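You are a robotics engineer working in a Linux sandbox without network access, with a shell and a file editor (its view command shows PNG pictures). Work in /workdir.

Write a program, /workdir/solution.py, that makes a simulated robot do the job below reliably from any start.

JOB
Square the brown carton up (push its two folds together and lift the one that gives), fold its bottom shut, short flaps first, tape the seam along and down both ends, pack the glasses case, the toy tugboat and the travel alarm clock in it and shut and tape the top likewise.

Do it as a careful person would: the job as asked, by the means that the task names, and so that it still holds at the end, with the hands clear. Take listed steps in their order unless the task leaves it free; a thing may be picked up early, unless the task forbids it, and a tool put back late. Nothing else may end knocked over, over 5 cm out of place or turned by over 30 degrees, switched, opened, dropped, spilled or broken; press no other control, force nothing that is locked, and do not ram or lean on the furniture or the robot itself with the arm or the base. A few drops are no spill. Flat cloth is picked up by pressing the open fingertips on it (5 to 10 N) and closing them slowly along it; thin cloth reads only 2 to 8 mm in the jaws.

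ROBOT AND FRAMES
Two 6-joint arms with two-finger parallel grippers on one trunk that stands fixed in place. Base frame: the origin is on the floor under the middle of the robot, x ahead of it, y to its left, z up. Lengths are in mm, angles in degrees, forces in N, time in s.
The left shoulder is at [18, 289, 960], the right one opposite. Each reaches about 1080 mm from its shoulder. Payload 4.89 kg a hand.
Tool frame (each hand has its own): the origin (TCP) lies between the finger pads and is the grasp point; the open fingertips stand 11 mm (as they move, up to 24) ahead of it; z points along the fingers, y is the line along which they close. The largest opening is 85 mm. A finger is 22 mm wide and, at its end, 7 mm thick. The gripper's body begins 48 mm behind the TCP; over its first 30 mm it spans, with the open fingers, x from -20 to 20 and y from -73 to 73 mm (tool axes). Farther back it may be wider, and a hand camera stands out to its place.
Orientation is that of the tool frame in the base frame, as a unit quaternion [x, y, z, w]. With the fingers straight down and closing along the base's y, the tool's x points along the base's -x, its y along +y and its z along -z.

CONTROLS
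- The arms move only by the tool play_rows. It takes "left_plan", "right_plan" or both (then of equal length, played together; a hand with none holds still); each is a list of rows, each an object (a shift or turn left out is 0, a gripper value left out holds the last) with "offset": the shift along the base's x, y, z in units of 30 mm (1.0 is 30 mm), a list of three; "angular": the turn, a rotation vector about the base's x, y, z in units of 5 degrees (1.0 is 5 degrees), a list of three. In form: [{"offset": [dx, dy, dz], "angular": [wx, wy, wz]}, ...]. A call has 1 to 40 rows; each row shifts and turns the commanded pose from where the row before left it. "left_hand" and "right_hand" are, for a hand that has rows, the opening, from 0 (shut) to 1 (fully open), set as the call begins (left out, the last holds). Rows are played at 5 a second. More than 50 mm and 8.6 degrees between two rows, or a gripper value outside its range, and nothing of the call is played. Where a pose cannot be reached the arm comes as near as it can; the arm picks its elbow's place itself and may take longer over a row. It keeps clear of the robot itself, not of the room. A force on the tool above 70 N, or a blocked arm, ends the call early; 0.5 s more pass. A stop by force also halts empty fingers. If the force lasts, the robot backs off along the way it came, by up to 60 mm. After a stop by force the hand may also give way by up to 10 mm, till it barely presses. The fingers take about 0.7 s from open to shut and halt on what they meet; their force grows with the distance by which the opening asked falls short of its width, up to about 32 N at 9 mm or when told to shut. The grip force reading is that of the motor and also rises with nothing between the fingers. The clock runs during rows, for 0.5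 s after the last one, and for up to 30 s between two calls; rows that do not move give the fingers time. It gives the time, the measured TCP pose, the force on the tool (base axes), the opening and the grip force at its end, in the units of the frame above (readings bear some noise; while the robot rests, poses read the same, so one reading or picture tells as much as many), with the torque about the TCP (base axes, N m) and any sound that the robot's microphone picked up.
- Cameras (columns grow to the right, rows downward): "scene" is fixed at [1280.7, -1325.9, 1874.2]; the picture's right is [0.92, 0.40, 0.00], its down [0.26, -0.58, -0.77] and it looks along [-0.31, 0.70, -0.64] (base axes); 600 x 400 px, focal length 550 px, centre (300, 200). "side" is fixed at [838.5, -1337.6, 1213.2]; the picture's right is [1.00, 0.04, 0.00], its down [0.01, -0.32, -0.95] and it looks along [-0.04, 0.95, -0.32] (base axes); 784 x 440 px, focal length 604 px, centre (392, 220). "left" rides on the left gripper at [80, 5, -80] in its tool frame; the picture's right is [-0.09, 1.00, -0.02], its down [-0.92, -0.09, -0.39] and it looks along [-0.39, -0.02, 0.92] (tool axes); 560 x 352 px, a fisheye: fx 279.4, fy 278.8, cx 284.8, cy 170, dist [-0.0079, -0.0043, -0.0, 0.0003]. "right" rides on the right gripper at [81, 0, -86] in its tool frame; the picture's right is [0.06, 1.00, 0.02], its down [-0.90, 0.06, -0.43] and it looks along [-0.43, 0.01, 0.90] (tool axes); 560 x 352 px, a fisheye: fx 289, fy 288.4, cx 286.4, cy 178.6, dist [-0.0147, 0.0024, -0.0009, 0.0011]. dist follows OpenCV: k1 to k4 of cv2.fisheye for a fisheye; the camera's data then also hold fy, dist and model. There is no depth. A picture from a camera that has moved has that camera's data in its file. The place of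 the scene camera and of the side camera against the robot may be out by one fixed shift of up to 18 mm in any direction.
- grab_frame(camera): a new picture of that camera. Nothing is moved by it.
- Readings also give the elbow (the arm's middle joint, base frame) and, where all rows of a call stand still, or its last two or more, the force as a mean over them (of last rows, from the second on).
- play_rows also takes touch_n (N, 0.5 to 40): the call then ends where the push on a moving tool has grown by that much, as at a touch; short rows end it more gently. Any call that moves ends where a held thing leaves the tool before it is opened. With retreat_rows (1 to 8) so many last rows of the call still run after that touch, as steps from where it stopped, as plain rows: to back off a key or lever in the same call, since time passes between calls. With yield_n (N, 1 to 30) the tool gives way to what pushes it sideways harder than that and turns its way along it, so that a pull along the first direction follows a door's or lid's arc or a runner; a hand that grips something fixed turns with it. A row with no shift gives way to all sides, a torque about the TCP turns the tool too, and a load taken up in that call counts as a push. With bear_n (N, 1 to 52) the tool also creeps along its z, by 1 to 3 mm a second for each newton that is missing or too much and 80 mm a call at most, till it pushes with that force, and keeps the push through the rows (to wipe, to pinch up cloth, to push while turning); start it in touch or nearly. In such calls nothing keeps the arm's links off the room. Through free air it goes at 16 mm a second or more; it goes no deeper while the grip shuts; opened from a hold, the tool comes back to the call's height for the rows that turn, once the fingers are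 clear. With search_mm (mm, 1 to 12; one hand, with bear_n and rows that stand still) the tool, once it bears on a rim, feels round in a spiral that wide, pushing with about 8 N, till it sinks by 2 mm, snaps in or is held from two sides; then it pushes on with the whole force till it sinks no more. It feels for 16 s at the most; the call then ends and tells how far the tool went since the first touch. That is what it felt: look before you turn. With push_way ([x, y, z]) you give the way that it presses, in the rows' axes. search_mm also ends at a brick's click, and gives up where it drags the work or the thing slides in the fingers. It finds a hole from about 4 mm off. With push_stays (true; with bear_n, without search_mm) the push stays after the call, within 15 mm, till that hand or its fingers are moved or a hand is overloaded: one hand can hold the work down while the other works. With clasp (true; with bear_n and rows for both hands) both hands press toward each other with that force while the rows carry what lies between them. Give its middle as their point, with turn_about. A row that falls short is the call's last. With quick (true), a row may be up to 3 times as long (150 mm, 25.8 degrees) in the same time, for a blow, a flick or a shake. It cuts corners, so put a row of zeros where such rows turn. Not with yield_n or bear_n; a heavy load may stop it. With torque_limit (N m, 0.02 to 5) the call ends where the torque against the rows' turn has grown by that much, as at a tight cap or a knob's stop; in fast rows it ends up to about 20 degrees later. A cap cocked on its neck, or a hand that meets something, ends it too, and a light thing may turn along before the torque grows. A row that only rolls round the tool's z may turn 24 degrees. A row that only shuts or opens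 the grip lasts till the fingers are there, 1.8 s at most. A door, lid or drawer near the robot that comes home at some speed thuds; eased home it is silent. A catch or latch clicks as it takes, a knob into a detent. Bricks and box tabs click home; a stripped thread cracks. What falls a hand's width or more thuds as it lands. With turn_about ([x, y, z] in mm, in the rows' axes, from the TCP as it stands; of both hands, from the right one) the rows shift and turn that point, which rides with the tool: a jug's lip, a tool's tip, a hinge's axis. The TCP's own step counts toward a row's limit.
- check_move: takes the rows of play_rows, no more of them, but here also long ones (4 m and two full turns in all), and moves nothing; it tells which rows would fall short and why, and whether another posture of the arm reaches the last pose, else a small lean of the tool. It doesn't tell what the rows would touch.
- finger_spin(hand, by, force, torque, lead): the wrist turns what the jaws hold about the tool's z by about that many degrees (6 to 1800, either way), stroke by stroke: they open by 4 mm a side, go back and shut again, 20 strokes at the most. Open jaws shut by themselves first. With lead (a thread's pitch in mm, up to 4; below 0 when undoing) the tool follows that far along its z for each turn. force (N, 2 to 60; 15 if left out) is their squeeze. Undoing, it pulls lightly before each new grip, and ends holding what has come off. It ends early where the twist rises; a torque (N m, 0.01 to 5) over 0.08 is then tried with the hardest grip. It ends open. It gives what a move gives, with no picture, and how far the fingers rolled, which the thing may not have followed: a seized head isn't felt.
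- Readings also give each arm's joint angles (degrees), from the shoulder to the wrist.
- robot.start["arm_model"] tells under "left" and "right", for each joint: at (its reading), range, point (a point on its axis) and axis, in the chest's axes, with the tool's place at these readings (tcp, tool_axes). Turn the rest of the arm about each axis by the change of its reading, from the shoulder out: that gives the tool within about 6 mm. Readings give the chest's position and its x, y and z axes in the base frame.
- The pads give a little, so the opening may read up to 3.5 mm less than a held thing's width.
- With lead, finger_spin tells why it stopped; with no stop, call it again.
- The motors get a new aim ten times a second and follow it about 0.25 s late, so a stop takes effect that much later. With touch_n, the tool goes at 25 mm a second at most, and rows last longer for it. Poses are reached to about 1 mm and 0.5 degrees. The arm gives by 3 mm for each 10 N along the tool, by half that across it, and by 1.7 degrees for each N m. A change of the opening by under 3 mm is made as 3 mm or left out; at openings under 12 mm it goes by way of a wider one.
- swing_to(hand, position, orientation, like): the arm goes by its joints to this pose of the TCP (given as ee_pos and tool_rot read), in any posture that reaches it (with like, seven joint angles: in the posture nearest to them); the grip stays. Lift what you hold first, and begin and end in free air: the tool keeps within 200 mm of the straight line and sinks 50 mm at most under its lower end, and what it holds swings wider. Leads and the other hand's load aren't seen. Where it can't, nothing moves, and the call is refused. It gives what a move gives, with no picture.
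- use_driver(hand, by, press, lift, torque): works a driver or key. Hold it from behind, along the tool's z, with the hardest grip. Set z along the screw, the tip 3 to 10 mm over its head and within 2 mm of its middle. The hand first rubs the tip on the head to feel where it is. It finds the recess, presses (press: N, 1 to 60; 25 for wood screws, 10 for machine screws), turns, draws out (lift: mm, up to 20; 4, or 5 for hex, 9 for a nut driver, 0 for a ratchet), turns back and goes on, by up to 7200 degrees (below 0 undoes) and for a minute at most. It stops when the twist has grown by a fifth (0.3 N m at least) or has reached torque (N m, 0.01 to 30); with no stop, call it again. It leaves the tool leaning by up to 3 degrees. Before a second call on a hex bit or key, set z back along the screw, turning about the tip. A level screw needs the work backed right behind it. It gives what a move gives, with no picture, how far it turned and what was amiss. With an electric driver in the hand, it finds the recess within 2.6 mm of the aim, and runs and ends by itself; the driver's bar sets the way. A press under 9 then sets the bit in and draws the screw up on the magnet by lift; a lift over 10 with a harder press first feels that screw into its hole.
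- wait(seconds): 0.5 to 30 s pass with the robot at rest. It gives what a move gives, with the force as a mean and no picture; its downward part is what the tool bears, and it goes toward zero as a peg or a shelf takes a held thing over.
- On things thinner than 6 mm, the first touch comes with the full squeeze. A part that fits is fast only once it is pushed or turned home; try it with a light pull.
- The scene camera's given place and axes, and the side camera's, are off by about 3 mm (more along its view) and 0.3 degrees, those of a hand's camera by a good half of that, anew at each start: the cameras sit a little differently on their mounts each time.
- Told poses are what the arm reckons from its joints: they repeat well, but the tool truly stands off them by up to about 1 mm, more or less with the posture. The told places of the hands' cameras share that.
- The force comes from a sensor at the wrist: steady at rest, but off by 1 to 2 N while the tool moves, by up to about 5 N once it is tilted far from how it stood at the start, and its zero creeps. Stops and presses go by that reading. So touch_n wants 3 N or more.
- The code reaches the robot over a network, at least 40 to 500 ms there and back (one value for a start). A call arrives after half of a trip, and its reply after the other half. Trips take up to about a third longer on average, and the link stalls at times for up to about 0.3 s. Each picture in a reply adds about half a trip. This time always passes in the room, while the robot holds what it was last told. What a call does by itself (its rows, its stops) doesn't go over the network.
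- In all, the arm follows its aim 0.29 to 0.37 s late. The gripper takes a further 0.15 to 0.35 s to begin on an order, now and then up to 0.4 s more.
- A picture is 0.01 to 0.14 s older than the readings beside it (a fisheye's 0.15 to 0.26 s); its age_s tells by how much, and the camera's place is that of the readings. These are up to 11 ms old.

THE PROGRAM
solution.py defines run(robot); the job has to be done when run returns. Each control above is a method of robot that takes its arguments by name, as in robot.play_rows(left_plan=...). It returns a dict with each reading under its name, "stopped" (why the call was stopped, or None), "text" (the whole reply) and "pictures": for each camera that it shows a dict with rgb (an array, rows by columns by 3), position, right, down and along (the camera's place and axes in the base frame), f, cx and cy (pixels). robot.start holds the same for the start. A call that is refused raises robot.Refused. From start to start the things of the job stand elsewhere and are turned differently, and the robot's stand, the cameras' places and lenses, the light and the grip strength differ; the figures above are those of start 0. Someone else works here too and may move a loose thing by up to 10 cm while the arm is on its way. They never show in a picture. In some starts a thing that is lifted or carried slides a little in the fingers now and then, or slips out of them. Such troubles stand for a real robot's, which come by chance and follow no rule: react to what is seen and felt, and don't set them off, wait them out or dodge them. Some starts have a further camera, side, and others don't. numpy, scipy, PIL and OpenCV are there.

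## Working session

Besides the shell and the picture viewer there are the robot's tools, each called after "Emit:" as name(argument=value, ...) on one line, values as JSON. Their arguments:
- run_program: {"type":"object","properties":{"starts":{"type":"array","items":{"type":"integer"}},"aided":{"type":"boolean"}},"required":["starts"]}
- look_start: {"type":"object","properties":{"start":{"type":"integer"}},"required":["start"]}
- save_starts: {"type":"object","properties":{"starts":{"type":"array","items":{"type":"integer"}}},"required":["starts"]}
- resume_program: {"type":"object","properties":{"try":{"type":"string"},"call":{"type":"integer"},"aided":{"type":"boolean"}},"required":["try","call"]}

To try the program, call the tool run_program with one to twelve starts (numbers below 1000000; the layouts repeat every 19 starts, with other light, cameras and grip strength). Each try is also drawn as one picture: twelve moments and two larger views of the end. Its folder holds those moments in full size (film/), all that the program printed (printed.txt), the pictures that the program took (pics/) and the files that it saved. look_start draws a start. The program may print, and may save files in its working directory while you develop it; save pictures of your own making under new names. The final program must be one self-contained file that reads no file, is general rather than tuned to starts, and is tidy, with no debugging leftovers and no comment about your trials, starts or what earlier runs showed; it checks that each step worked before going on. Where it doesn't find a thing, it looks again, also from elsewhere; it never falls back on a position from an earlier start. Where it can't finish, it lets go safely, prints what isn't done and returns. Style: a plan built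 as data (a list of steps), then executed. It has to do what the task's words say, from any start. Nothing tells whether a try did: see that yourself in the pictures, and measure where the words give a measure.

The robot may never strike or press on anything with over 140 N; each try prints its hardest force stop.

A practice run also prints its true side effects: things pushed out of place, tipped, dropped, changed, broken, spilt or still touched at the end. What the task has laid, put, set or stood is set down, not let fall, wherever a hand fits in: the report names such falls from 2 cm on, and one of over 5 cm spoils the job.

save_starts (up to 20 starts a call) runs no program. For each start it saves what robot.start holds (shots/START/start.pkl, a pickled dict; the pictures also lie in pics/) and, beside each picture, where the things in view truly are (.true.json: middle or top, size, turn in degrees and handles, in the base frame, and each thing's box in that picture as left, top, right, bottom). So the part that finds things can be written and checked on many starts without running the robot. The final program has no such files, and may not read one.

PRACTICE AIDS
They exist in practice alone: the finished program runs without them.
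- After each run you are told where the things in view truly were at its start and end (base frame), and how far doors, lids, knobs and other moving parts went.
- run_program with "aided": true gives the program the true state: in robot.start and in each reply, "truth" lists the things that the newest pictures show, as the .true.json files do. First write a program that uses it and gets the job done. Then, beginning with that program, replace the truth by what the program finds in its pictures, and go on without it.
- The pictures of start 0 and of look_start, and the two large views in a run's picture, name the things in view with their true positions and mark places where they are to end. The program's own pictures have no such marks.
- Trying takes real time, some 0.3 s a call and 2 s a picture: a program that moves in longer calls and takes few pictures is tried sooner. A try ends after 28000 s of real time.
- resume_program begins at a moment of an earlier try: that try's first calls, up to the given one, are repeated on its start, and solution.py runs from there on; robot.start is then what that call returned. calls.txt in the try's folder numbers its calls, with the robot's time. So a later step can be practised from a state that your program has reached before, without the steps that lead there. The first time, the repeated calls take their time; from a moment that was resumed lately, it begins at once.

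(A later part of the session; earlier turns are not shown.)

Emit:
run_program(starts=[224,225,226,227,228,229,230,231,232,233,234,235])

```text
start 224: the program ran to its end; ended at 724 s after 213 calls; force stops 0; side effects: none; picture: runs/063_start224/film.png
truly, at the start (base frame, mm): brown carton middle [883.0, 82.0, 731.0], turned 119.0 degrees; glasses case middle [603.0, 250.0, 745.0], turned -145.0 degrees; brown carton inside top [919.0, 102.0, 808.0], turned 119.0 degrees; toy tugboat middle [703.0, -50.0, 751.0], turned 24.0 degrees; travel alarm clock middle [614.0, 59.0, 756.0], turned -160.0 degrees; brown carton right top flap middle [721.0, 205.0, 734.0], turned to -0.0 degrees (shut 90.0, open 0.0); brown carton back top flap middle [735.0, 172.0, 740.0], turned to 0.0 degrees (shut 90.0, open 0.0); brown carton right wall middle [794.0, 244.0, 734.0], turned to 2.0 degrees (shut 90.0, open 0.0); brown carton back wall middle [811.0, 213.0, 740.0], turned to 178.0 degrees (shut 90.0, open 0.0); leaflet middle [878.0, 473.0, 862.0], turned 1.0 degrees; brown carton back bottom flap middle [886.0, 255.0, 740.0], turned to 0.0 degrees (shut 90.0, open 0.0)
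truly, at the end (base frame, mm): brown carton middle [645.0, 140.0, 853.0], turned 145.0 degrees; glasses case middle [493.0, 465.0, 745.0], turned -103.0 degrees; brown carton inside top [601.0, 77.0, 895.0], turned 145.0 degrees; toy tugboat middle [584.0, 436.0, 751.0], turned 75.0 degrees; travel alarm clock middle [1008.0, 270.0, 756.0], turned 120.0 degrees; brown carton front bottom flap middle [630.0, 119.0, 930.0], turned to 42.7 degrees (shut 90.0, open 0.0); brown carton right bottom flap middle [540.0, 119.0, 900.0], turned to 86.7 degrees (shut 90.0, open 0.0); brown carton back bottom flap middle [572.0, 36.0, 929.0], turned to 43.9 degrees (shut 90.0, open 0.0); brown carton right wall middle [509.0, 141.0, 853.0], turned to 89.6 degrees (shut 90.0, open 0.0); brown carton left bottom flap middle [661.0, 35.0, 900.0], turned to 86.6 degrees (shut 90.0, open 0.0)
truly, parts that move: brown carton right top flap turns from 90 (shut) to 0 (open) degrees: -0 at the start, -0.1 to -0 on the way, -0.1 at the end; brown carton back top flap turns from 90 (shut) to 0 (open) degrees: 0 at the start, 0 to 1.8 on the way, 1.3 at the end; brown carton right wall turns from 90 (shut) to 0 (open) degrees: 2 at the start, 2 to 134.6 on the way, 89.6 at the end; brown carton back wall turns from 90 (shut) to 0 (open) degrees: 178 at the start, 45.4 to 178 on the way, 90.4 at the end; brown carton back bottom flap turns from 90 (shut) to 0 (open) degrees: 0 at the start, 0 to 77.6 on the way, 43.9 at the end; brown carton front top flap turns from 90 (shut) to 0 (open) degrees: 0 at the start, 0 to 0.9 on the way, 0.6 at the end; brown carton left top flap turns from 90 (shut) to 0 (open) degrees: 0 at the start, -0.1 to 0 on the way, -0.1 at the end; brown carton left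 wall turns from 90 (shut) to 0 (open) degrees: 2 at the start, 2 to 134.6 on the way, 89.6 at the end
Could not tape the bottom: the tape gun lies out of reach.
Could not tape the bottom: the tape gun lies out of reach.
Could not tape the bottom: the tape gun lies out of reach.
Could not tape the bottom: the tape gun lies out of reach.
Could not tape the bottom: the tape gun lies out of reach.
Could not tape the bottom: the tape gun lies out of reach.
Could not tape the bottom: the tape gun lies out of reach.
Could not tape the bottom: the tape gun lies out of reach.
Not done: tape the bottom; lay the carton on its side; stand it on its bottom; pack the glasses case; pack the toy tugboat; pack the alarm clock; fold the short top flaps; fold the first long top flap; fold the second long top flap; tape the top.

start 225: the program ran to its end; ended at 1515 s after 501 calls; force stops 0; side effects: none; picture: runs/063_start225/film.png
truly, at the start (base frame, mm): brown carton middle [850.0, -231.0, 720.0], turned -50.0 degrees; glasses case middle [557.0, -55.0, 734.0], turned -6.0 degrees; brown carton inside top [818.0, -258.0, 797.0], turned -50.0 degrees; toy tugboat middle [716.0, 57.0, 740.0], turned 29.0 degrees; travel alarm clock middle [824.0, -58.0, 745.0], turned -33.0 degrees; brown carton left bottom flap middle [764.0, -257.0, 727.0], turned to 0.0 degrees (shut 90.0, open 0.0); brown carton front bottom flap middle [783.0, -286.0, 720.0], turned to 0.0 degrees (shut 90.0, open 0.0); brown carton left wall middle [828.0, -204.0, 727.0], turned to 2.0 degrees (shut 90.0, open 0.0); brown carton left top flap middle [891.0, -152.0, 727.0], turned to 0.0 degrees (shut 90.0, open 0.0)
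truly, at the end (base frame, mm): brown carton middle [682.0, -33.0, 768.0], turned -50.0 degrees; glasses case middle [575.0, -89.0, 742.0], turned 128.0 degrees; toy tugboat middle [638.0, -49.0, 746.0], turned -48.0 degrees; travel alarm clock middle [681.0, -147.0, 753.0], turned 41.0 degrees
truly, parts that move: brown carton left bottom flap turns from 90 (shut) to 0 (open) degrees: 0 at the start, -0.2 to 121.1 on the way, 89.7 at the end; brown carton front bottom flap turns from 90 (shut) to 0 (open) degrees: 0 at the start, 0 to 90.3 on the way, 90 at the end; brown carton left wall turns from 90 (shut) to 0 (open) degrees: 2 at the start, 2 to 135 on the way, 89.9 at the end; brown carton left top flap turns from 90 (shut) to 0 (open) degrees: 0 at the start, -0.1 to 124.5 on the way, 89.9 at the end; brown carton front top flap turns from 90 (shut) to 0 (open) degrees: 0 at the start, -0.3 to 90.3 on the way, 90.3 at the end; brown carton back top flap turns from 90 (shut) to 0 (open) degrees: 0 at the start, -0.1 to 90.3 on the way, 90.2 at the end; brown carton back wall turns from 90 (shut) to 0 (open) degrees: 178 at the start, 45 to 178 on the way, 90.1 at the end; brown carton right top flap turns from 90 (shut) to 0 (open) degrees: -0 at the start, -0 to 123.5 on the way, 89.9 at the end
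The carton is packed, shut and taped.

start 226: the program ran to its end; ended at 1588 s after 474 calls; force stops 0; side effects: none; picture: runs/063_start226/film.png
truly, at the start (base frame, mm): brown carton middle [760.0, -193.0, 720.0], turned -21.0 degrees; glasses case middle [803.0, 134.0, 734.0], turned 161.0 degrees; brown carton inside top [745.0, -233.0, 797.0], turned -21.0 degrees; toy tugboat middle [617.0, 19.0, 740.0], turned -103.0 degrees; travel alarm clock middle [561.0, -97.0, 745.0], turned 88.0 degrees; brown carton left bottom flap middle [697.0, -257.0, 726.0], turned to 0.0 degrees (shut 90.0, open 0.0); brown carton front bottom flap middle [728.0, -274.0, 720.0], turned to 0.0 degrees (shut 90.0, open 0.0); brown carton left wall middle [727.0, -181.0, 726.0], turned to 2.0 degrees (shut 90.0, open 0.0); brown carton back bottom flap middle [868.0, -329.0, 729.0], turned to 0.0 degrees (shut 90.0, open 0.0); brown carton right bottom flap middle [902.0, -338.0, 723.0], turned to -0.0 degrees (shut 90.0, open 0.0); brown carton back wall middle [900.0, -248.0, 729.0], turned to 178.0 degrees (shut 90.0, open 0.0); brown carton left top flap middle [757.0, -104.0, 726.0], turned to 0.0 degrees (shut 90.0, open 0.0); brown carton front top flap middle [792.0, -113.0, 720.0], turned to 0.0 degrees (shut 90.0, open 0.0)
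truly, at the end (base frame, mm): brown carton middle [662.0, 32.0, 768.0], turned -45.0 degrees; glasses case middle [562.0, -33.0, 741.0], turned 133.0 degrees; brown carton inside top [608.0, -22.0, 726.0], turned -45.0 degrees; toy tugboat middle [626.0, 10.0, 746.0], turned 137.0 degrees; travel alarm clock middle [667.0, -77.0, 752.0], turned 45.0 degrees
truly, parts that move: brown carton left bottom flap turns from 90 (shut) to 0 (open) degrees: 0 at the start, 0 to 122.9 on the way, 89.7 at the end; brown carton front bottom flap turns from 90 (shut) to 0 (open) degrees: 0 at the start, -0.1 to 90.3 on the way, 90 at the end; brown carton left wall turns from 90 (shut) to 0 (open) degrees: 2 at the start, 2 to 135 on the way, 89.7 at the end; brown carton back bottom flap turns from 90 (shut) to 0 (open) degrees: 0 at the start, 0 to 90.3 on the way, 90 at the end; brown carton right bottom flap turns from 90 (shut) to 0 (open) degrees: -0 at the start, -0 to 121.9 on the way, 89.7 at the end; brown carton back wall turns from 90 (shut) to 0 (open) degrees: 178 at the start, 45 to 178 on the way, 90.3 at the end; brown carton left top flap turns from 90 (shut) to 0 (open) degrees: 0 at the start, 0 to 123.9 on the way, 89.9 at the end; brown carton front top flap turns from 90 (shut) to 0 (open) degrees: 0 at the start, -0.2 to 90.3 on the way, 90.2 at the end
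Could not put aside what is in the way: stopped in row 5 (left hand): the held thing left the tool.
The carton is packed, shut and taped.

start 227: the program ran to its end; ended at 1564 s after 493 calls; force stops 0; side effects: none; picture: runs/063_start227/film.png
truly, at the start (base frame, mm): brown carton middle [791.0, -154.0, 723.0], turned 52.0 degrees; glasses case middle [620.0, -51.0, 737.0], turned 33.0 degrees; brown carton inside top [824.0, -180.0, 799.0], turned 52.0 degrees; toy tugboat middle [654.0, 72.0, 743.0], turned -126.0 degrees; travel alarm clock middle [557.0, -4.0, 748.0], turned 92.0 degrees; brown carton left top flap middle [704.0, -131.0, 729.0], turned to 0.0 degrees (shut 90.0, open 0.0); brown carton left wall middle [769.0, -182.0, 729.0], turned to 2.0 degrees (shut 90.0, open 0.0); brown carton left bottom flap middle [834.0, -233.0, 729.0], turned to 0.0 degrees (shut 90.0, open 0.0); brown carton front top flap middle [723.0, -101.0, 723.0], turned to 0.0 degrees (shut 90.0, open 0.0); brown carton front bottom flap middle [859.0, -207.0, 723.0], turned to 0.0 degrees (shut 90.0, open 0.0); brown carton back top flap middle [816.0, 17.0, 732.0], turned to 0.0 degrees (shut 90.0, open 0.0)
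truly, at the end (base frame, mm): brown carton middle [530.0, -40.0, 771.0], turned 140.0 degrees; glasses case middle [534.0, 5.0, 744.0], turned -41.0 degrees; toy tugboat middle [590.0, 57.0, 749.0], turned 142.0 degrees; travel alarm clock middle [646.0, -34.0, 755.0], turned 50.0 degrees
truly, parts that move: brown carton left top flap turns from 90 (shut) to 0 (open) degrees: 0 at the start, 0 to 122.7 on the way, 90 at the end; brown carton left wall turns from 90 (shut) to 0 (open) degrees: 2 at the start, 2 to 135 on the way, 89.8 at the end; brown carton left bottom flap turns from 90 (shut) to 0 (open) degrees: 0 at the start, 0 to 123.1 on the way, 89.7 at the end; brown carton front top flap turns from 90 (shut) to 0 (open) degrees: 0 at the start, -0.1 to 90.3 on the way, 90.2 at the end; brown carton front bottom flap turns from 90 (shut) to 0 (open) degrees: 0 at the start, -0.1 to 90.2 on the way, 90 at the end; brown carton back top flap turns from 90 (shut) to 0 (open) degrees: 0 at the start, 0 to 90.3 on the way, 90.3 at the end; brown carton back wall turns from 90 (shut) to 0 (open) degrees: 178 at the start, 45 to 178 on the way, 90.2 at the end; brown carton right bottom flap turns from 90 (shut) to 0 (open) degrees: -0 at the start, -0 to 123.7 on the way, 89.7 at the end
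The carton is packed, shut and taped.

start 228: the program ran to its end; ended at 1521 s after 502 calls; force stops 0; side effects: none; picture: runs/063_start228/film.png
truly, at the start (base frame, mm): brown carton middle [750.0, -207.0, 719.0], turned -55.0 degrees; glasses case middle [637.0, 164.0, 733.0], turned 80.0 degrees; brown carton inside top [715.0, -231.0, 796.0], turned -55.0 degrees; toy tugboat middle [767.0, 121.0, 739.0], turned 20.0 degrees; travel alarm clock middle [500.0, -63.0, 744.0], turned -84.0 degrees; brown carton back bottom flap middle [764.0, -380.0, 728.0], turned to 0.0 degrees (shut 90.0, open 0.0); brown carton front bottom flap middle [679.0, -256.0, 719.0], turned to 0.0 degrees (shut 90.0, open 0.0); brown carton left bottom flap middle [662.0, -225.0, 725.0], turned to 0.0 degrees (shut 90.0, open 0.0); brown carton right bottom flap middle [787.0, -406.0, 722.0], turned to -0.0 degrees (shut 90.0, open 0.0); brown carton back wall middle [835.0, -331.0, 728.0], turned to 178.0 degrees (shut 90.0, open 0.0); brown carton left wall middle [730.0, -178.0, 725.0], turned to 2.0 degrees (shut 90.0, open 0.0); brown carton right wall middle [855.0, -360.0, 722.0], turned to 2.0 degrees (shut 90.0, open 0.0); brown carton back top flap middle [906.0, -282.0, 728.0], turned to 0.0 degrees (shut 90.0, open 0.0); brown carton front top flap middle [821.0, -158.0, 719.0], turned to 0.0 degrees (shut 90.0, open 0.0); brown carton left top flap middle [798.0, -132.0, 725.0], turned to 0.0 degrees (shut 90.0, open 0.0); brown carton right top flap middle [923.0, -313.0, 722.0], turned to -0.0 degrees (shut 90.0, open 0.0)
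truly, at the end (base frame, mm): brown carton middle [635.0, 34.0, 767.0], turned -45.0 degrees; glasses case middle [533.0, -33.0, 740.0], turned 133.0 degrees; brown carton inside top [581.0, -21.0, 725.0], turned -45.0 degrees; toy tugboat middle [598.0, 9.0, 745.0], turned 136.0 degrees; travel alarm clock middle [637.0, -82.0, 751.0], turned -134.0 degrees
truly, parts that move: brown carton back bottom flap turns from 90 (shut) to 0 (open) degrees: 0 at the start, 0 to 90.3 on the way, 90 at the end; brown carton front bottom flap turns from 90 (shut) to 0 (open) degrees: 0 at the start, 0 to 90.3 on the way, 90 at the end; brown carton left bottom flap turns from 90 (shut) to 0 (open) degrees: 0 at the start, -0.1 to 122.5 on the way, 89.7 at the end; brown carton right bottom flap turns from 90 (shut) to 0 (open) degrees: -0 at the start, -0 to 122.9 on the way, 89.7 at the end; brown carton back wall turns from 90 (shut) to 0 (open) degrees: 178 at the start, 45 to 178 on the way, 90.1 at the end; brown carton left wall turns from 90 (shut) to 0 (open) degrees: 2 at the start, 2 to 135 on the way, 89.9 at the end; brown carton right wall turns from 90 (shut) to 0 (open) degrees: 2 at the start, 2 to 135 on the way, 89.9 at the end; brown carton back top flap turns from 90 (shut) to 0 (open) degrees: 0 at the start, -0.2 to 90.3 on the way, 90.2 at the end
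Could not turn its bottom up: the carton has moved.
Could not lay the carton on its side: the carton has moved.
Could not pack the alarm clock: the alarm clock has moved.
The carton is packed, shut and taped.

start 229: the program ran to its end; ended at 1783 s after 529 calls; force stops 0; side effects: none; picture: runs/063_start229/film.png
truly, at the start (base frame, mm): brown carton middle [782.0, -193.0, 716.0], turned -75.0 degrees; glasses case middle [774.0, 12.0, 731.0], turned -25.0 degrees; brown carton inside top [741.0, -204.0, 793.0], turned -75.0 degrees; toy tugboat middle [642.0, -58.0, 737.0], turned -11.0 degrees; travel alarm clock middle [547.0, -172.0, 742.0], turned 148.0 degrees; brown carton right bottom flap middle [751.0, -393.0, 719.0], turned to -0.0 degrees (shut 90.0, open 0.0); brown carton back bottom flap middle [738.0, -360.0, 725.0], turned to 0.0 degrees (shut 90.0, open 0.0); brown carton right wall middle [830.0, -372.0, 719.0], turned to 2.0 degrees (shut 90.0, open 0.0); brown carton back wall middle [821.0, -338.0, 725.0], turned to 178.0 degrees (shut 90.0, open 0.0); brown carton front bottom flap middle [699.0, -216.0, 716.0], turned to 0.0 degrees (shut 90.0, open 0.0); brown carton left bottom flap middle [693.0, -181.0, 723.0], turned to 0.0 degrees (shut 90.0, open 0.0); brown carton right top flap middle [910.0, -351.0, 719.0], turned to -0.0 degrees (shut 90.0, open 0.0); brown carton back top flap middle [904.0, -316.0, 725.0], turned to 0.0 degrees (shut 90.0, open 0.0); brown carton left wall middle [773.0, -159.0, 723.0], turned to 2.0 degrees (shut 90.0, open 0.0)
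truly, at the end (base frame, mm): brown carton middle [674.0, 37.0, 765.0], turned -45.0 degrees; glasses case middle [573.0, -28.0, 738.0], turned -47.0 degrees; brown carton inside top [620.0, -17.0, 722.0], turned -45.0 degrees; toy tugboat middle [633.0, 18.0, 743.0], turned 138.0 degrees; travel alarm clock middle [676.0, -77.0, 749.0], turned 44.0 degrees
truly, parts that move: brown carton right bottom flap turns from 90 (shut) to 0 (open) degrees: -0 at the start, -0.1 to 123.4 on the way, 89.7 at the end; brown carton back bottom flap turns from 90 (shut) to 0 (open) degrees: 0 at the start, 0 to 90.3 on the way, 90 at the end; brown carton right wall turns from 90 (shut) to 0 (open) degrees: 2 at the start, 2 to 135 on the way, 89.9 at the end; brown carton back wall turns from 90 (shut) to 0 (open) degrees: 178 at the start, 45 to 178 on the way, 90.1 at the end; brown carton front bottom flap turns from 90 (shut) to 0 (open) degrees: 0 at the start, 0 to 90.3 on the way, 90 at the end; brown carton left bottom flap turns from 90 (shut) to 0 (open) degrees: 0 at the start, -0.1 to 122.9 on the way, 89.7 at the end; brown carton right top flap turns from 90 (shut) to 0 (open) degrees: -0 at the start, -0 to 123.3 on the way, 89.9 at the end; brown carton back top flap turns from 90 (shut) to 0 (open) degrees: 0 at the start, 0 to 90.3 on the way, 90.2 at the end
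Could not tape the bottom: stopped in row 7 (right hand): the held thing left the tool.
The carton is packed, shut and taped.

start 230: the program ran to its end; ended at 1721 s after 593 calls; force stops 0; side effects: none; picture: runs/063_start230/film.png
truly, at the start (base frame, mm): brown carton middle [727.0, -274.0, 718.0], turned -43.0 degrees; glasses case middle [604.0, 59.0, 732.0], turned -69.0 degrees; brown carton inside top [699.0, -305.0, 795.0], turned -43.0 degrees; toy tugboat middle [489.0, -136.0, 738.0], turned -24.0 degrees; travel alarm clock middle [775.0, -44.0, 743.0], turned -7.0 degrees; brown carton front bottom flap middle [669.0, -338.0, 718.0], turned to 0.0 degrees (shut 90.0, open 0.0); brown carton left bottom flap middle [645.0, -311.0, 725.0], turned to 0.0 degrees (shut 90.0, open 0.0); brown carton back bottom flap middle [779.0, -440.0, 727.0], turned to 0.0 degrees (shut 90.0, open 0.0); brown carton right bottom flap middle [807.0, -461.0, 721.0], turned to -0.0 degrees (shut 90.0, open 0.0); brown carton left wall middle [701.0, -251.0, 725.0], turned to 2.0 degrees (shut 90.0, open 0.0); brown carton back wall middle [837.0, -376.0, 727.0], turned to 178.0 degrees (shut 90.0, open 0.0); brown carton right wall middle [863.0, -400.0, 721.0], turned to 2.0 degrees (shut 90.0, open 0.0); brown carton left top flap middle [757.0, -190.0, 725.0], turned to 0.0 degrees (shut 90.0, open 0.0); brown carton front top flap middle [786.0, -211.0, 718.0], turned to 0.0 degrees (shut 90.0, open 0.0); brown carton back top flap middle [896.0, -313.0, 727.0], turned to 0.0 degrees (shut 90.0, open 0.0); brown carton right top flap middle [919.0, -340.0, 721.0], turned to -0.0 degrees (shut 90.0, open 0.0)
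truly, at the end (base frame, mm): brown carton middle [602.0, -26.0, 766.0], turned -35.0 degrees; glasses case middle [515.0, -104.0, 740.0], turned -37.0 degrees; brown carton inside top [558.0, -89.0, 724.0], turned -35.0 degrees; toy tugboat middle [568.0, -50.0, 744.0], turned 147.0 degrees; travel alarm clock middle [629.0, -135.0, 751.0], turned 54.0 degrees
truly, parts that move: brown carton front bottom flap turns from 90 (shut) to 0 (open) degrees: 0 at the start, 0 to 90.3 on the way, 90 at the end; brown carton left bottom flap turns from 90 (shut) to 0 (open) degrees: 0 at the start, -0.1 to 123.3 on the way, 89.7 at the end; brown carton back bottom flap turns from 90 (shut) to 0 (open) degrees: 0 at the start, 0 to 90.3 on the way, 90 at the end; brown carton right bottom flap turns from 90 (shut) to 0 (open) degrees: -0 at the start, -0 to 123.2 on the way, 89.7 at the end; brown carton left wall turns from 90 (shut) to 0 (open) degrees: 2 at the start, 2 to 135 on the way, 89.9 at the end; brown carton back wall turns from 90 (shut) to 0 (open) degrees: 178 at the start, 45 to 178 on the way, 90.1 at the end; brown carton right wall turns from 90 (shut) to 0 (open) degrees: 2 at the start, 2 to 135 on the way, 89.9 at the end; brown carton left top flap turns from 90 (shut) to 0 (open) degrees: 0 at the start, -0.1 to 122.7 on the way, 90 at the end
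Could not tape the bottom: stopped in row 29 (right hand): the held thing left the tool.
Could not tape the bottom: stopped in row 29 (right hand): the held thing left the tool.
Could not pack the alarm clock: the alarm clock has moved.
The carton is packed, shut and taped.

start 231: the program ran to its end; ended at 1744 s after 538 calls; force stops 0; side effects: none; picture: runs/063_start231/film.png
truly, at the start (base frame, mm): brown carton middle [846.0, -347.0, 715.0], turned -61.0 degrees; glasses case middle [855.0, -114.0, 729.0], turned 55.0 degrees; brown carton inside top [809.0, -367.0, 791.0], turned -61.0 degrees; toy tugboat middle [682.0, -221.0, 735.0], turned 66.0 degrees; travel alarm clock middle [609.0, -111.0, 740.0], turned -102.0 degrees; brown carton front bottom flap middle [770.0, -388.0, 715.0], turned to 0.0 degrees (shut 90.0, open 0.0); brown carton left bottom flap middle [757.0, -355.0, 721.0], turned to 0.0 degrees (shut 90.0, open 0.0); brown carton back bottom flap middle [842.0, -520.0, 724.0], turned to 0.0 degrees (shut 90.0, open 0.0); brown carton right bottom flap middle [862.0, -549.0, 717.0], turned to -0.0 degrees (shut 90.0, open 0.0)
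truly, at the end (base frame, mm): brown carton middle [626.0, -59.0, 763.0], turned -35.0 degrees; glasses case middle [540.0, -141.0, 736.0], turned 144.0 degrees; brown carton inside top [582.0, -122.0, 721.0], turned -35.0 degrees; toy tugboat middle [596.0, -86.0, 742.0], turned 146.0 degrees; travel alarm clock middle [651.0, -169.0, 747.0], turned -125.0 degrees
truly, parts that move: brown carton front bottom flap turns from 90 (shut) to 0 (open) degrees: 0 at the start, -0.1 to 90.3 on the way, 90 at the end; brown carton left bottom flap turns from 90 (shut) to 0 (open) degrees: 0 at the start, -0.1 to 123.9 on the way, 89.7 at the end; brown carton back bottom flap turns from 90 (shut) to 0 (open) degrees: 0 at the start, 0 to 90.3 on the way, 90 at the end; brown carton right bottom flap turns from 90 (shut) to 0 (open) degrees: -0 at the start, -0.1 to 123.6 on the way, 89.7 at the end; brown carton left top flap turns from 90 (shut) to 0 (open) degrees: 0 at the start, -0.1 to 122.4 on the way, 89.9 at the end; brown carton left wall turns from 90 (shut) to 0 (open) degrees: 2 at the start, 2 to 135 on the way, 89.8 at the end; brown carton front top flap turns from 90 (shut) to 0 (open) degrees: 0 at the start, -0.1 to 90.3 on the way, 90.2 at the end; brown carton back top flap turns from 90 (shut) to 0 (open) degrees: 0 at the start, -0.6 to 90.3 on the way, 90.2 at the end
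Could not put aside what is in the way: stopped in row 7 (right hand): the held thing left the tool.
The carton is packed, shut and taped.

start 232: the program ran to its end; ended at 1496 s after 461 calls; force stops 0; side effects: none; picture: runs/063_start232/film.png
truly, at the start (base frame, mm): brown carton middle [577.0, -6.0, 718.0], turned -94.0 degrees; glasses case middle [895.0, 138.0, 732.0], turned -50.0 degrees; brown carton inside top [535.0, -3.0, 794.0], turned -94.0 degrees; toy tugboat middle [861.0, 45.0, 738.0], turned 64.0 degrees; travel alarm clock middle [800.0, 132.0, 743.0], turned -133.0 degrees; leaflet middle [807.0, -292.0, 848.0], turned -126.0 degrees; brown carton back top flap middle [652.0, -161.0, 727.0], turned to 0.0 degrees (shut 90.0, open 0.0); brown carton back wall middle [566.0, -155.0, 727.0], turned to 178.0 degrees (shut 90.0, open 0.0); brown carton right bottom flap middle [481.0, -184.0, 720.0], turned to -0.0 degrees (shut 90.0, open 0.0); brown carton back bottom flap middle [480.0, -149.0, 727.0], turned to 0.0 degrees (shut 90.0, open 0.0); brown carton left bottom flap middle [497.0, 35.0, 724.0], turned to 0.0 degrees (shut 90.0, open 0.0); brown carton front top flap middle [663.0, -12.0, 718.0], turned to 0.0 degrees (shut 90.0, open 0.0); red tape gun middle [358.0, -361.0, 745.0], turned -52.0 degrees; brown carton left wall middle [579.0, 29.0, 724.0], turned to 2.0 degrees (shut 90.0, open 0.0); brown carton left top flap middle [661.0, 23.0, 724.0], turned to 0.0 degrees (shut 90.0, open 0.0); brown carton front bottom flap middle [490.0, 0.0, 718.0], turned to 0.0 degrees (shut 90.0, open 0.0)
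truly, at the end (base frame, mm): brown carton middle [560.0, -67.0, 766.0], turned -55.0 degrees; glasses case middle [447.0, -105.0, 739.0], turned 123.0 degrees; brown carton inside top [497.0, -111.0, 724.0], turned -55.0 degrees; toy tugboat middle [522.0, -81.0, 745.0], turned 126.0 degrees; travel alarm clock middle [551.0, -181.0, 750.0], turned 34.0 degrees
truly, parts that move: brown carton back top flap turns from 90 (shut) to 0 (open) degrees: 0 at the start, -0.3 to 90.3 on the way, 90.2 at the end; brown carton back wall turns from 90 (shut) to 0 (open) degrees: 178 at the start, 45 to 178 on the way, 90.1 at the end; brown carton right bottom flap turns from 90 (shut) to 0 (open) degrees: -0 at the start, -0 to 122.5 on the way, 89.7 at the end; brown carton back bottom flap turns from 90 (shut) to 0 (open) degrees: 0 at the start, 0 to 90.3 on the way, 90 at the end; brown carton left bottom flap turns from 90 (shut) to 0 (open) degrees: 0 at the start, 0 to 123 on the way, 89.7 at the end; brown carton front top flap turns from 90 (shut) to 0 (open) degrees: 0 at the start, 0 to 90.3 on the way, 90.3 at the end; brown carton left wall turns from 90 (shut) to 0 (open) degrees: 2 at the start, 2 to 135 on the way, 89.9 at the end; brown carton left top flap turns from 90 (shut) to 0 (open) degrees: 0 at the start, 0 to 124.7 on the way, 90 at the end
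Could not pack the toy tugboat: the toy tugboat has moved.
The carton is packed, shut and taped.

start 233: the program ran to its end; ended at 1732 s after 564 calls; force stops 0; side effects: none; picture: runs/063_start233/film.png
truly, at the start (base frame, mm): brown carton middle [765.0, -326.0, 722.0], turned -45.0 degrees; glasses case middle [689.0, 46.0, 736.0], turned 155.0 degrees; brown carton inside top [735.0, -356.0, 799.0], turned -45.0 degrees; toy tugboat middle [511.0, -53.0, 742.0], turned 53.0 degrees; travel alarm clock middle [576.0, -163.0, 747.0], turned 131.0 degrees; brown carton left bottom flap middle [682.0, -360.0, 728.0], turned to 0.0 degrees (shut 90.0, open 0.0); brown carton front bottom flap middle [704.0, -387.0, 722.0], turned to 0.0 degrees (shut 90.0, open 0.0); brown carton left wall middle [740.0, -301.0, 728.0], turned to 2.0 degrees (shut 90.0, open 0.0); brown carton back bottom flap middle [811.0, -493.0, 731.0], turned to 0.0 degrees (shut 90.0, open 0.0)
truly, at the end (base frame, mm): brown carton middle [601.0, -13.0, 770.0], turned -35.0 degrees; glasses case middle [514.0, -93.0, 743.0], turned 143.0 degrees; toy tugboat middle [565.0, -37.0, 748.0], turned -32.0 degrees; travel alarm clock middle [627.0, -124.0, 754.0], turned 55.0 degrees
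truly, parts that move: brown carton left bottom flap turns from 90 (shut) to 0 (open) degrees: 0 at the start, 0 to 123.3 on the way, 89.7 at the end; brown carton front bottom flap turns from 90 (shut) to 0 (open) degrees: 0 at the start, -0.1 to 90.3 on the way, 90 at the end; brown carton left wall turns from 90 (shut) to 0 (open) degrees: 2 at the start, 2 to 135 on the way, 89.8 at the end; brown carton back bottom flap turns from 90 (shut) to 0 (open) degrees: 0 at the start, 0 to 90.3 on the way, 90 at the end; brown carton left top flap turns from 90 (shut) to 0 (open) degrees: 0 at the start, 0 to 124.2 on the way, 90 at the end; brown carton front top flap turns from 90 (shut) to 0 (open) degrees: 0 at the start, -0.1 to 90.3 on the way, 90.3 at the end; brown carton back wall turns from 90 (shut) to 0 (open) degrees: 178 at the start, 45 to 178 on the way, 90.2 at the end; brown carton back top flap turns from 90 (shut) to 0 (open) degrees: 0 at the start, -0.2 to 90.3 on the way, 90.2 at the end
Could not tape the top: stopped in row 22 (right hand): the held thing left the tool.
Could not tape the top: the tape gun has moved.
The carton is packed, shut and taped.

start 234: the program ran to its end; ended at 1516 s after 513 calls; force stops 0; side effects: none; picture: runs/063_start234/film.png
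truly, at the start (base frame, mm): brown carton middle [768.0, -248.0, 712.0], turned -34.0 degrees; glasses case middle [659.0, 38.0, 726.0], turned 44.0 degrees; brown carton inside top [745.0, -283.0, 789.0], turned -34.0 degrees; toy tugboat middle [703.0, -63.0, 732.0], turned 179.0 degrees; travel alarm clock middle [539.0, -96.0, 737.0], turned -84.0 degrees; brown carton left bottom flap middle [693.0, -297.0, 718.0], turned to 0.0 degrees (shut 90.0, open 0.0); brown carton front bottom flap middle [720.0, -319.0, 712.0], turned to 0.0 degrees (shut 90.0, open 0.0); brown carton back bottom flap middle [845.0, -403.0, 721.0], turned to 0.0 degrees (shut 90.0, open 0.0); brown carton left wall middle [739.0, -228.0, 718.0], turned to 2.0 degrees (shut 90.0, open 0.0); brown carton right bottom flap middle [876.0, -419.0, 714.0], turned to -0.0 degrees (shut 90.0, open 0.0); brown carton left top flap middle [785.0, -160.0, 718.0], turned to 0.0 degrees (shut 90.0, open 0.0)
truly, at the end (base frame, mm): brown carton middle [646.0, 36.0, 760.0], turned -45.0 degrees; glasses case middle [546.0, -28.0, 733.0], turned -47.0 degrees; brown carton inside top [591.0, -18.0, 718.0], turned -45.0 degrees; toy tugboat middle [608.0, 16.0, 738.0], turned 136.0 degrees; travel alarm clock middle [651.0, -79.0, 744.0], turned -135.0 degrees
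truly, parts that move: brown carton left bottom flap turns from 90 (shut) to 0 (open) degrees: 0 at the start, -0.1 to 123.2 on the way, 89.7 at the end; brown carton front bottom flap turns from 90 (shut) to 0 (open) degrees: 0 at the start, 0 to 90.3 on the way, 90 at the end; brown carton back bottom flap turns from 90 (shut) to 0 (open) degrees: 0 at the start, 0 to 90.3 on the way, 90 at the end; brown carton left wall turns from 90 (shut) to 0 (open) degrees: 2 at the start, 2 to 135 on the way, 89.8 at the end; brown carton right bottom flap turns from 90 (shut) to 0 (open) degrees: -0 at the start, -0.1 to 123.6 on the way, 89.7 at the end; brown carton left top flap turns from 90 (shut) to 0 (open) degrees: 0 at the start, -0.1 to 122.3 on the way, 90 at the end; brown carton front top flap turns from 90 (shut) to 0 (open) degrees: 0 at the start, 0 to 90.3 on the way, 90.3 at the end; brown carton back top flap turns from 90 (shut) to 0 (open) degrees: 0 at the start, 0 to 90.3 on the way, 90.2 at the end
Could not put aside what is in the way: stopped in row 5 (left hand): the held thing left the tool.
Could not put aside what is in the way: stopped in row 5 (left hand): the held thing left the tool.
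The carton is packed, shut and taped.

start 235: the program ran to its end; ended at 2332 s after 745 calls; force stops 0; side effects: none; picture: runs/063_start235/film.png
truly, at the start (base frame, mm): brown carton middle [849.0, -256.0, 719.0], turned -50.0 degrees; glasses case middle [608.0, 9.0, 733.0], turned -156.0 degrees; brown carton inside top [817.0, -282.0, 795.0], turned -50.0 degrees; toy tugboat middle [803.0, -33.0, 739.0], turned -137.0 degrees; travel alarm clock middle [674.0, -100.0, 744.0], turned 56.0 degrees; brown carton left bottom flap middle [763.0, -281.0, 725.0], turned to 0.0 degrees (shut 90.0, open 0.0); brown carton front bottom flap middle [783.0, -311.0, 719.0], turned to 0.0 degrees (shut 90.0, open 0.0); brown carton left wall middle [827.0, -229.0, 725.0], turned to 2.0 degrees (shut 90.0, open 0.0); brown carton back bottom flap middle [879.0, -426.0, 728.0], turned to 0.0 degrees (shut 90.0, open 0.0); brown carton right bottom flap middle [904.0, -450.0, 721.0], turned to -0.0 degrees (shut 90.0, open 0.0)
truly, at the end (base frame, mm): brown carton middle [633.0, 33.0, 767.0], turned -45.0 degrees; glasses case middle [534.0, -33.0, 740.0], turned -46.0 degrees; brown carton inside top [579.0, -22.0, 725.0], turned -45.0 degrees; toy tugboat middle [593.0, 11.0, 745.0], turned 137.0 degrees; travel alarm clock middle [638.0, -80.0, 751.0], turned 45.0 degrees
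truly, parts that move: brown carton left bottom flap turns from 90 (shut) to 0 (open) degrees: 0 at the start, 0 to 123.4 on the way, 89.7 at the end; brown carton front bottom flap turns from 90 (shut) to 0 (open) degrees: 0 at the start, 0 to 90.3 on the way, 90 at the end; brown carton left wall turns from 90 (shut) to 0 (open) degrees: 2 at the start, 2 to 135 on the way, 89.8 at the end; brown carton back bottom flap turns from 90 (shut) to 0 (open) degrees: 0 at the start, 0 to 90.3 on the way, 90 at the end; brown carton right bottom flap turns from 90 (shut) to 0 (open) degrees: -0 at the start, -0.1 to 122.8 on the way, 89.7 at the end; brown carton left top flap turns from 90 (shut) to 0 (open) degrees: 0 at the start, -0.1 to 121.8 on the way, 89.9 at the end; brown carton front top flap turns from 90 (shut) to 0 (open) degrees: 0 at the start, 0 to 90.3 on the way, 90.3 at the end; brown carton back wall turns from 90 (shut) to 0 (open) degrees: 178 at the start, 45 to 178 on the way, 90.2 at the end
Could not put aside what is in the way: stopped in row 7 (left hand): the held thing left the tool.
Could not bring the tape gun within reach: the glasses case has moved.
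Could not tape the bottom: the tape gun sits askew in the hand.
Could not pack the toy tugboat: stopped in row 5 (left hand): the held thing left the tool.
The carton is packed, shut and taped.
```

```bash
cd /workdir
cat dev/ends.py; python3 dev/ends.py 063
```

```text
import sys,glob
from PIL import Image, ImageDraw
fs=[f for a in sys.argv[1:] for f in sorted(glob.glob('/workdir/runs/%s*/film.png'%a))]
W,H=768,240; im=Image.new('RGB',(2*W,H*((len(fs)+1)//2)))
for i,f in enumerate(fs):
    p=Image.open(f).convert('RGB'); p=p.crop((0,600,1280,1000)).resize((W,H),Image.LANCZOS); ImageDraw.Draw(p).text((3,3),f.split('/')[-2],fill='yellow'); im.paste(p,(W*(i%2),H*(i//2)))
im.save('/tmp/a.png')
```

View /tmp/a.png

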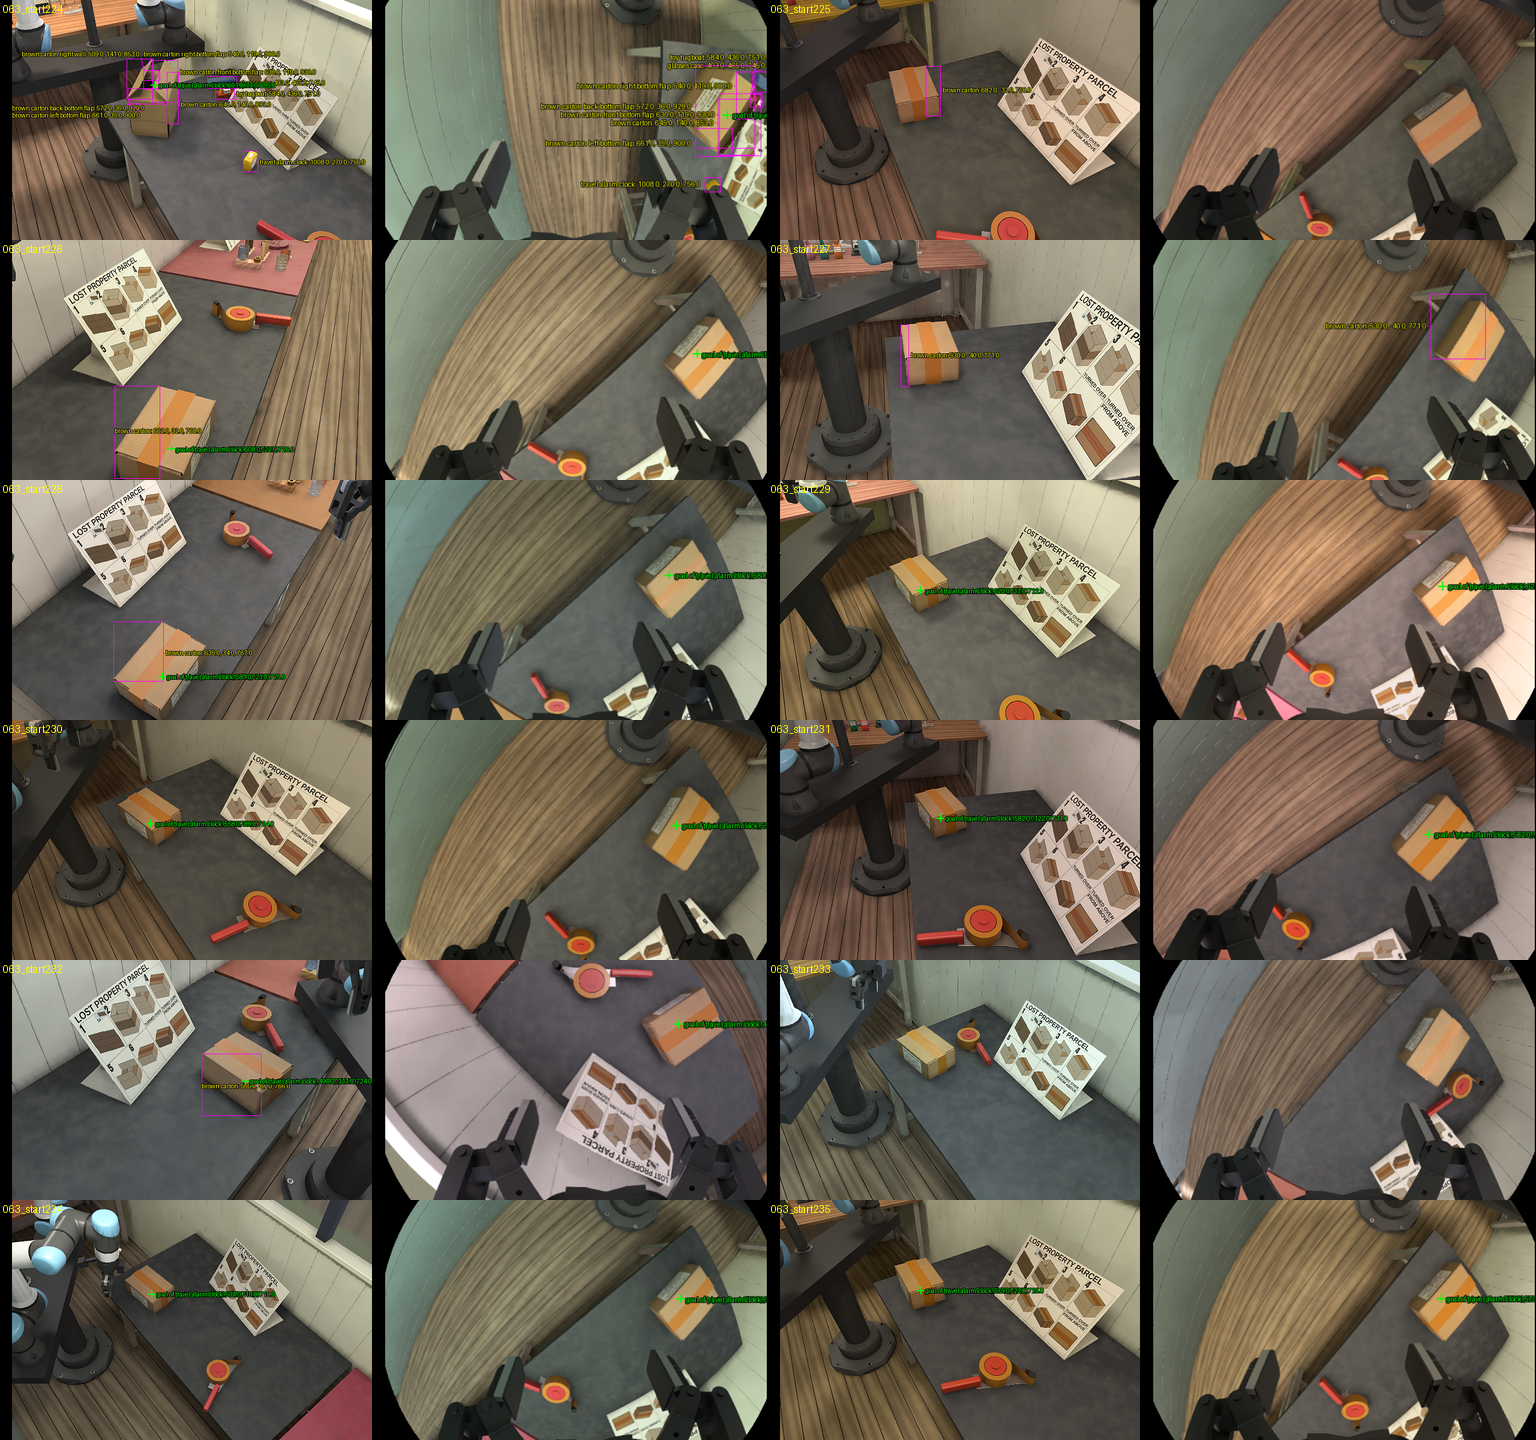

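```bash
cd /workdir && sed -n 1,4p runs/063_start230/calls.txt | cut -c1-250; grep -c . runs/063_start230/calls.txt; grep -n -i "left the tool" runs/063_start230/calls.txt | cut -c1-300; cat runs/05[789]*/printed.txt runs/05[178]*/log.txt runs/063*/printed.txt 2>/dev/null | grep "^Could not" | sed 's/row [0-9]*/row N/; s/(left hand)//; s/(right hand)//' | sort | uniq -c | sort -rn | cut -c1-150; cat runs/05[9]*/printed.txt runs/05[178]*/log.txt runs/063*/printed.txt | grep "^Could not.*left the tool" | sed 's/Could not //; s/: stopped in//; s/: the held.*//' | sort | tr '\n' ';'
```

```text
1 1.1 s wait
2 2.6 s play_rows
3 5.3 s play_rows
4 5.3 s grab_frame
593
      8 Could not tape the top: the tape gun is not to be seen as it should be.
      8 Could not tape the bottom: the tape gun lies out of reach.
      8 Could not tape the bottom: the right hand does not hold what it should.
      8 Could not put aside what is in the way: stopped in row N : the held thing left the tool.
      6 Could not bring the tape gun within reach: the tape gun cannot be taken.
      5 Could not tape the bottom: stopped in row N : the held thing left the tool.
      3 Could not tape the top: stopped in row N : the held thing left the tool.
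      3 Could not pack the alarm clock: the alarm clock has moved.
      2 Could not pack the toy tugboat: stopped in row N : the held thing left the tool.
      1 Could not turn its bottom up: the carton has moved.
      1 Could not tape the top: the tape was not heard to rip.
      1 Could not tape the top: the tape gun has moved.
      1 Could not tape the bottom: the tape gun sits askew in the hand.
      1 Could not tape the bottom: the tape does not hold the seam and both ends.
      1 Could not put aside what is in the way: the alarm clock has moved.
      1 Could not put aside what is in the way: something is in the way of the left hand.
      1 Could not pack the toy tugboat: the toy tugboat has moved.
      1 Could not pack the alarm clock: the carton has moved.
      1 Could not pack the alarm clock: stopped in row N : the held thing left the tool.
      1 Could not lay the carton on its side: the carton has moved.
      1 Could not bring the tape gun within reach: the left hand does not hold what it should.
      1 Could not bring the tape gun within reach: the glasses case has moved.
      1 Could not bring the tape gun within reach: stopped in row N : the held thing left the tool.
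bring the tape gun within reach row 6 (left hand);pack the alarm clock row 6 (left hand);pack the toy tugboat row 5 (left hand);pack the toy tugboat row 6 (left hand);put aside what is in the way row 5 (left hand);put aside what is in the way row 5 (left hand);put aside what is in the way row 5 (left hand);put aside what is in the way row 5 (left hand);put aside what is in the way row 6 (right hand);put aside what is in the way row 7 (left hand);put aside what is in the way row 7 (right hand);put aside what is in the way row 9 (left hand);tape the bottom row 12 (right hand);tape the bottom row 22 (right hand);tape the bottom row 29 (right hand);tape the bottom row 29 (right hand);tape the bottom row 7 (right hand);tape the top row 22 (right hand);tape the top row 35 (right hand);tape the top row 6 (right hand);
```

```bash
cd /workdir && cat src/c_motion.py
```

```text
# ---------------------------------------------------------------- moving the arms

class Arms:
    """Drives both arms, and keeps them clear of each other, the table and the boxes in `things`."""

    def __init__(self, robot):
        self.robot = robot
        self.reply = robot.wait(seconds=0.5)
        self.aim = {hand: self.pose(hand) for hand in HANDS}
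        self.load = {hand: NOTHING for hand in HANDS}
        self.table = 0.0
        self.things = {}
        self.sounds = []

    def pose(self, hand):
        return frame(self.reply[hand + '_ee_pos'], Rotation.from_quat(self.reply[hand + '_tool_rot']).as_matrix())

    def joints(self, hand):
        return np.delete(np.array(self.reply[hand + '_joint angles'], float), 2)

    def opening(self, hand):
        return self.reply[hand + '_opening']

    def force(self, hand):
        return np.array(self.reply.get(hand + '_mean force') or self.reply[hand + '_contact_force'], float)

    def forces(self):
        return {hand: self.force(hand) for hand in HANDS}

    def balls(self, hand, q=None, opening=None):
        riding = np.vstack([hand_balls(self.opening(hand) if opening is None else opening), self.load[hand]])
        return arm_balls(hand, self.joints(hand) if q is None else q, riding)

    def boxes(self, skip):
        return [box for name, box in self.things.items() if name not in skip]

    def room_gap(self, balls, skip=()):
        moving = part(balls, MOVING)
        gaps = [box_gap(moving, box) for box in self.boxes(skip)]
        return np.min(gaps + [(moving[0][..., 2] - moving[1]).min(-1) - self.table], 0)

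    def gap(self, hand, q, skip=(), opening=None):
        balls = self.balls(hand, q, opening)
        return np.min([own_gap(balls), mutual_gap(balls, self.balls(OTHER[hand])), self.room_gap(balls, skip)], 0)

    def wait(self, seconds):
        self.reply = self.robot.wait(seconds=seconds)

    def play(self, ways, step=40, rest=2, grips=None, **options):
        """Moves hands together through their lists of poses. Returns whether a touch ended the move."""
        ways = {hand: way if isinstance(way, list) else [way] for hand, way in ways.items()}
        rows = {hand: [self.aim[hand]] for hand in ways}
        for goals in zip(*ways.values()):
            spans = [distance(rows[hand][-1], goal) for hand, goal in zip(ways, goals)]
            count = max(max(1, math.ceil(length / step), math.ceil(angle / min(8, step / 2))) for length, angle in spans)
            for hand, goal in zip(ways, goals):
                rows[hand] += between(rows[hand][-1], goal, count)
        rows = {hand: poses[1:] + poses[-1:] * rest for hand, poses in rows.items()}
        while all(rows.values()):
            plans = {hand + '_plan': as_rows(self.aim[hand], poses[:40]) for hand, poses in rows.items()}
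            openings = {hand + '_hand': width / STROKE for hand, width in (grips or {}).items()}
            self.reply = self.robot.play_rows(**plans, **openings, **options)
            self.sounds += re.findall('heard: (.*)', self.reply['text'])
            stop, short = self.reply['stopped'] or '', re.search('.*out of reach.*', self.reply['text'])
            for hand, poses in rows.items():
                self.aim[hand] = self.pose(hand) if stop or short else poses[:40][-1]
            if short:
                raise Trouble(short.group())
            if 'held thing left' in stop and not any(len(self.load[hand]) for hand in ways):
                done = int(re.search(r'row (\d+)', stop).group(1)) - 1
                rows = {hand: between(self.aim[hand], poses[done], 3) + poses[done + 1:] for hand, poses in rows.items()}
            elif 'as much as was asked' in stop:
                return True
            elif stop:
                raise Trouble(stop)
            else:
                rows = {hand: poses[40:] for hand, poses in rows.items()}
        return False

    def shift(self, ways, **options):
        return self.play({hand: moved(self.aim[hand], by) for hand, by in ways.items()}, **options)

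    def press(self, ways, force, stiffness, zero):
        """Edges hands along their ways until they push with about that force more than `zero`."""
        gone, step, slack = 0, 0, 0.4 + 0.08 * force
        for _ in range(24):
            missing = force - np.mean([(zero[hand] - self.force(hand)) @ way for hand, way in ways.items()])
            if -slack < missing < 0.4 + 0.08 * force:
                return
            if missing * step < 0:
                stiffness, slack = 1.4 * stiffness, 2 * slack
            step = np.clip(missing / stiffness, -7, 7)
            gone += step
            if abs(gone) > 32:
                break
            self.shift({hand: step * way for hand, way in ways.items()}, step=3.5, rest=3)
        raise Trouble('the %s hand does not feel what it should press on' % ' and the '.join(ways))

    def grip(self, hand, width):
        self.play({hand: self.aim[hand]}, rest=6, grips={hand: width})

    def travel(self, hand, goal, opening=None, skip=(), margin=25):
        """Takes one hand through free air to a pose; the other arm stays where it is."""
        start, end = self.joints(hand), joints_for(hand, goal)
        if joint_room(end) < 0:
            raise Trouble('the %s hand cannot reach %s' % (hand, goal[:3, 3].round()))
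        widest = max(self.opening(hand), opening or 0)
        ends = self.gap(hand, np.array([start, end]), skip, widest)
        if ends[1] < 0:
            raise Trouble('there is no room for the %s arm at %s' % (hand, goal[:3, 3].round()))

        def is_free(q):
            away = np.abs(q[:, None] - [start, end]).max(-1)
            return np.all(self.gap(hand, q, skip, widest) > np.minimum((ends - 2 + 0.6 * away).min(-1), margin))

        chain = find_route(start, end, is_free)
        if chain is None:
            raise Trouble('the %s arm finds no way to %s' % (hand, goal[:3, 3].round()))
        postures = [q for a, b in zip(chain, chain[1:]) for q in np.linspace(a, b, int(np.abs(b - a).max() / 4) + 2)[1:]]
        way = list(skeleton(hand, np.array(postures))[-1][:-1]) + [goal]
        self.play({hand: way}, step=45, grips=None if opening is None else {hand: opening})


def as_rows(start, poses):
    return [{'offset': ((b - a)[:3, 3] / 30).tolist(),
             'angular': (Rotation.from_matrix(b[:3, :3] @ a[:3, :3].T).as_rotvec(degrees=True) / 5).tolist()}
            for a, b in zip([start] + poses, poses)]
```

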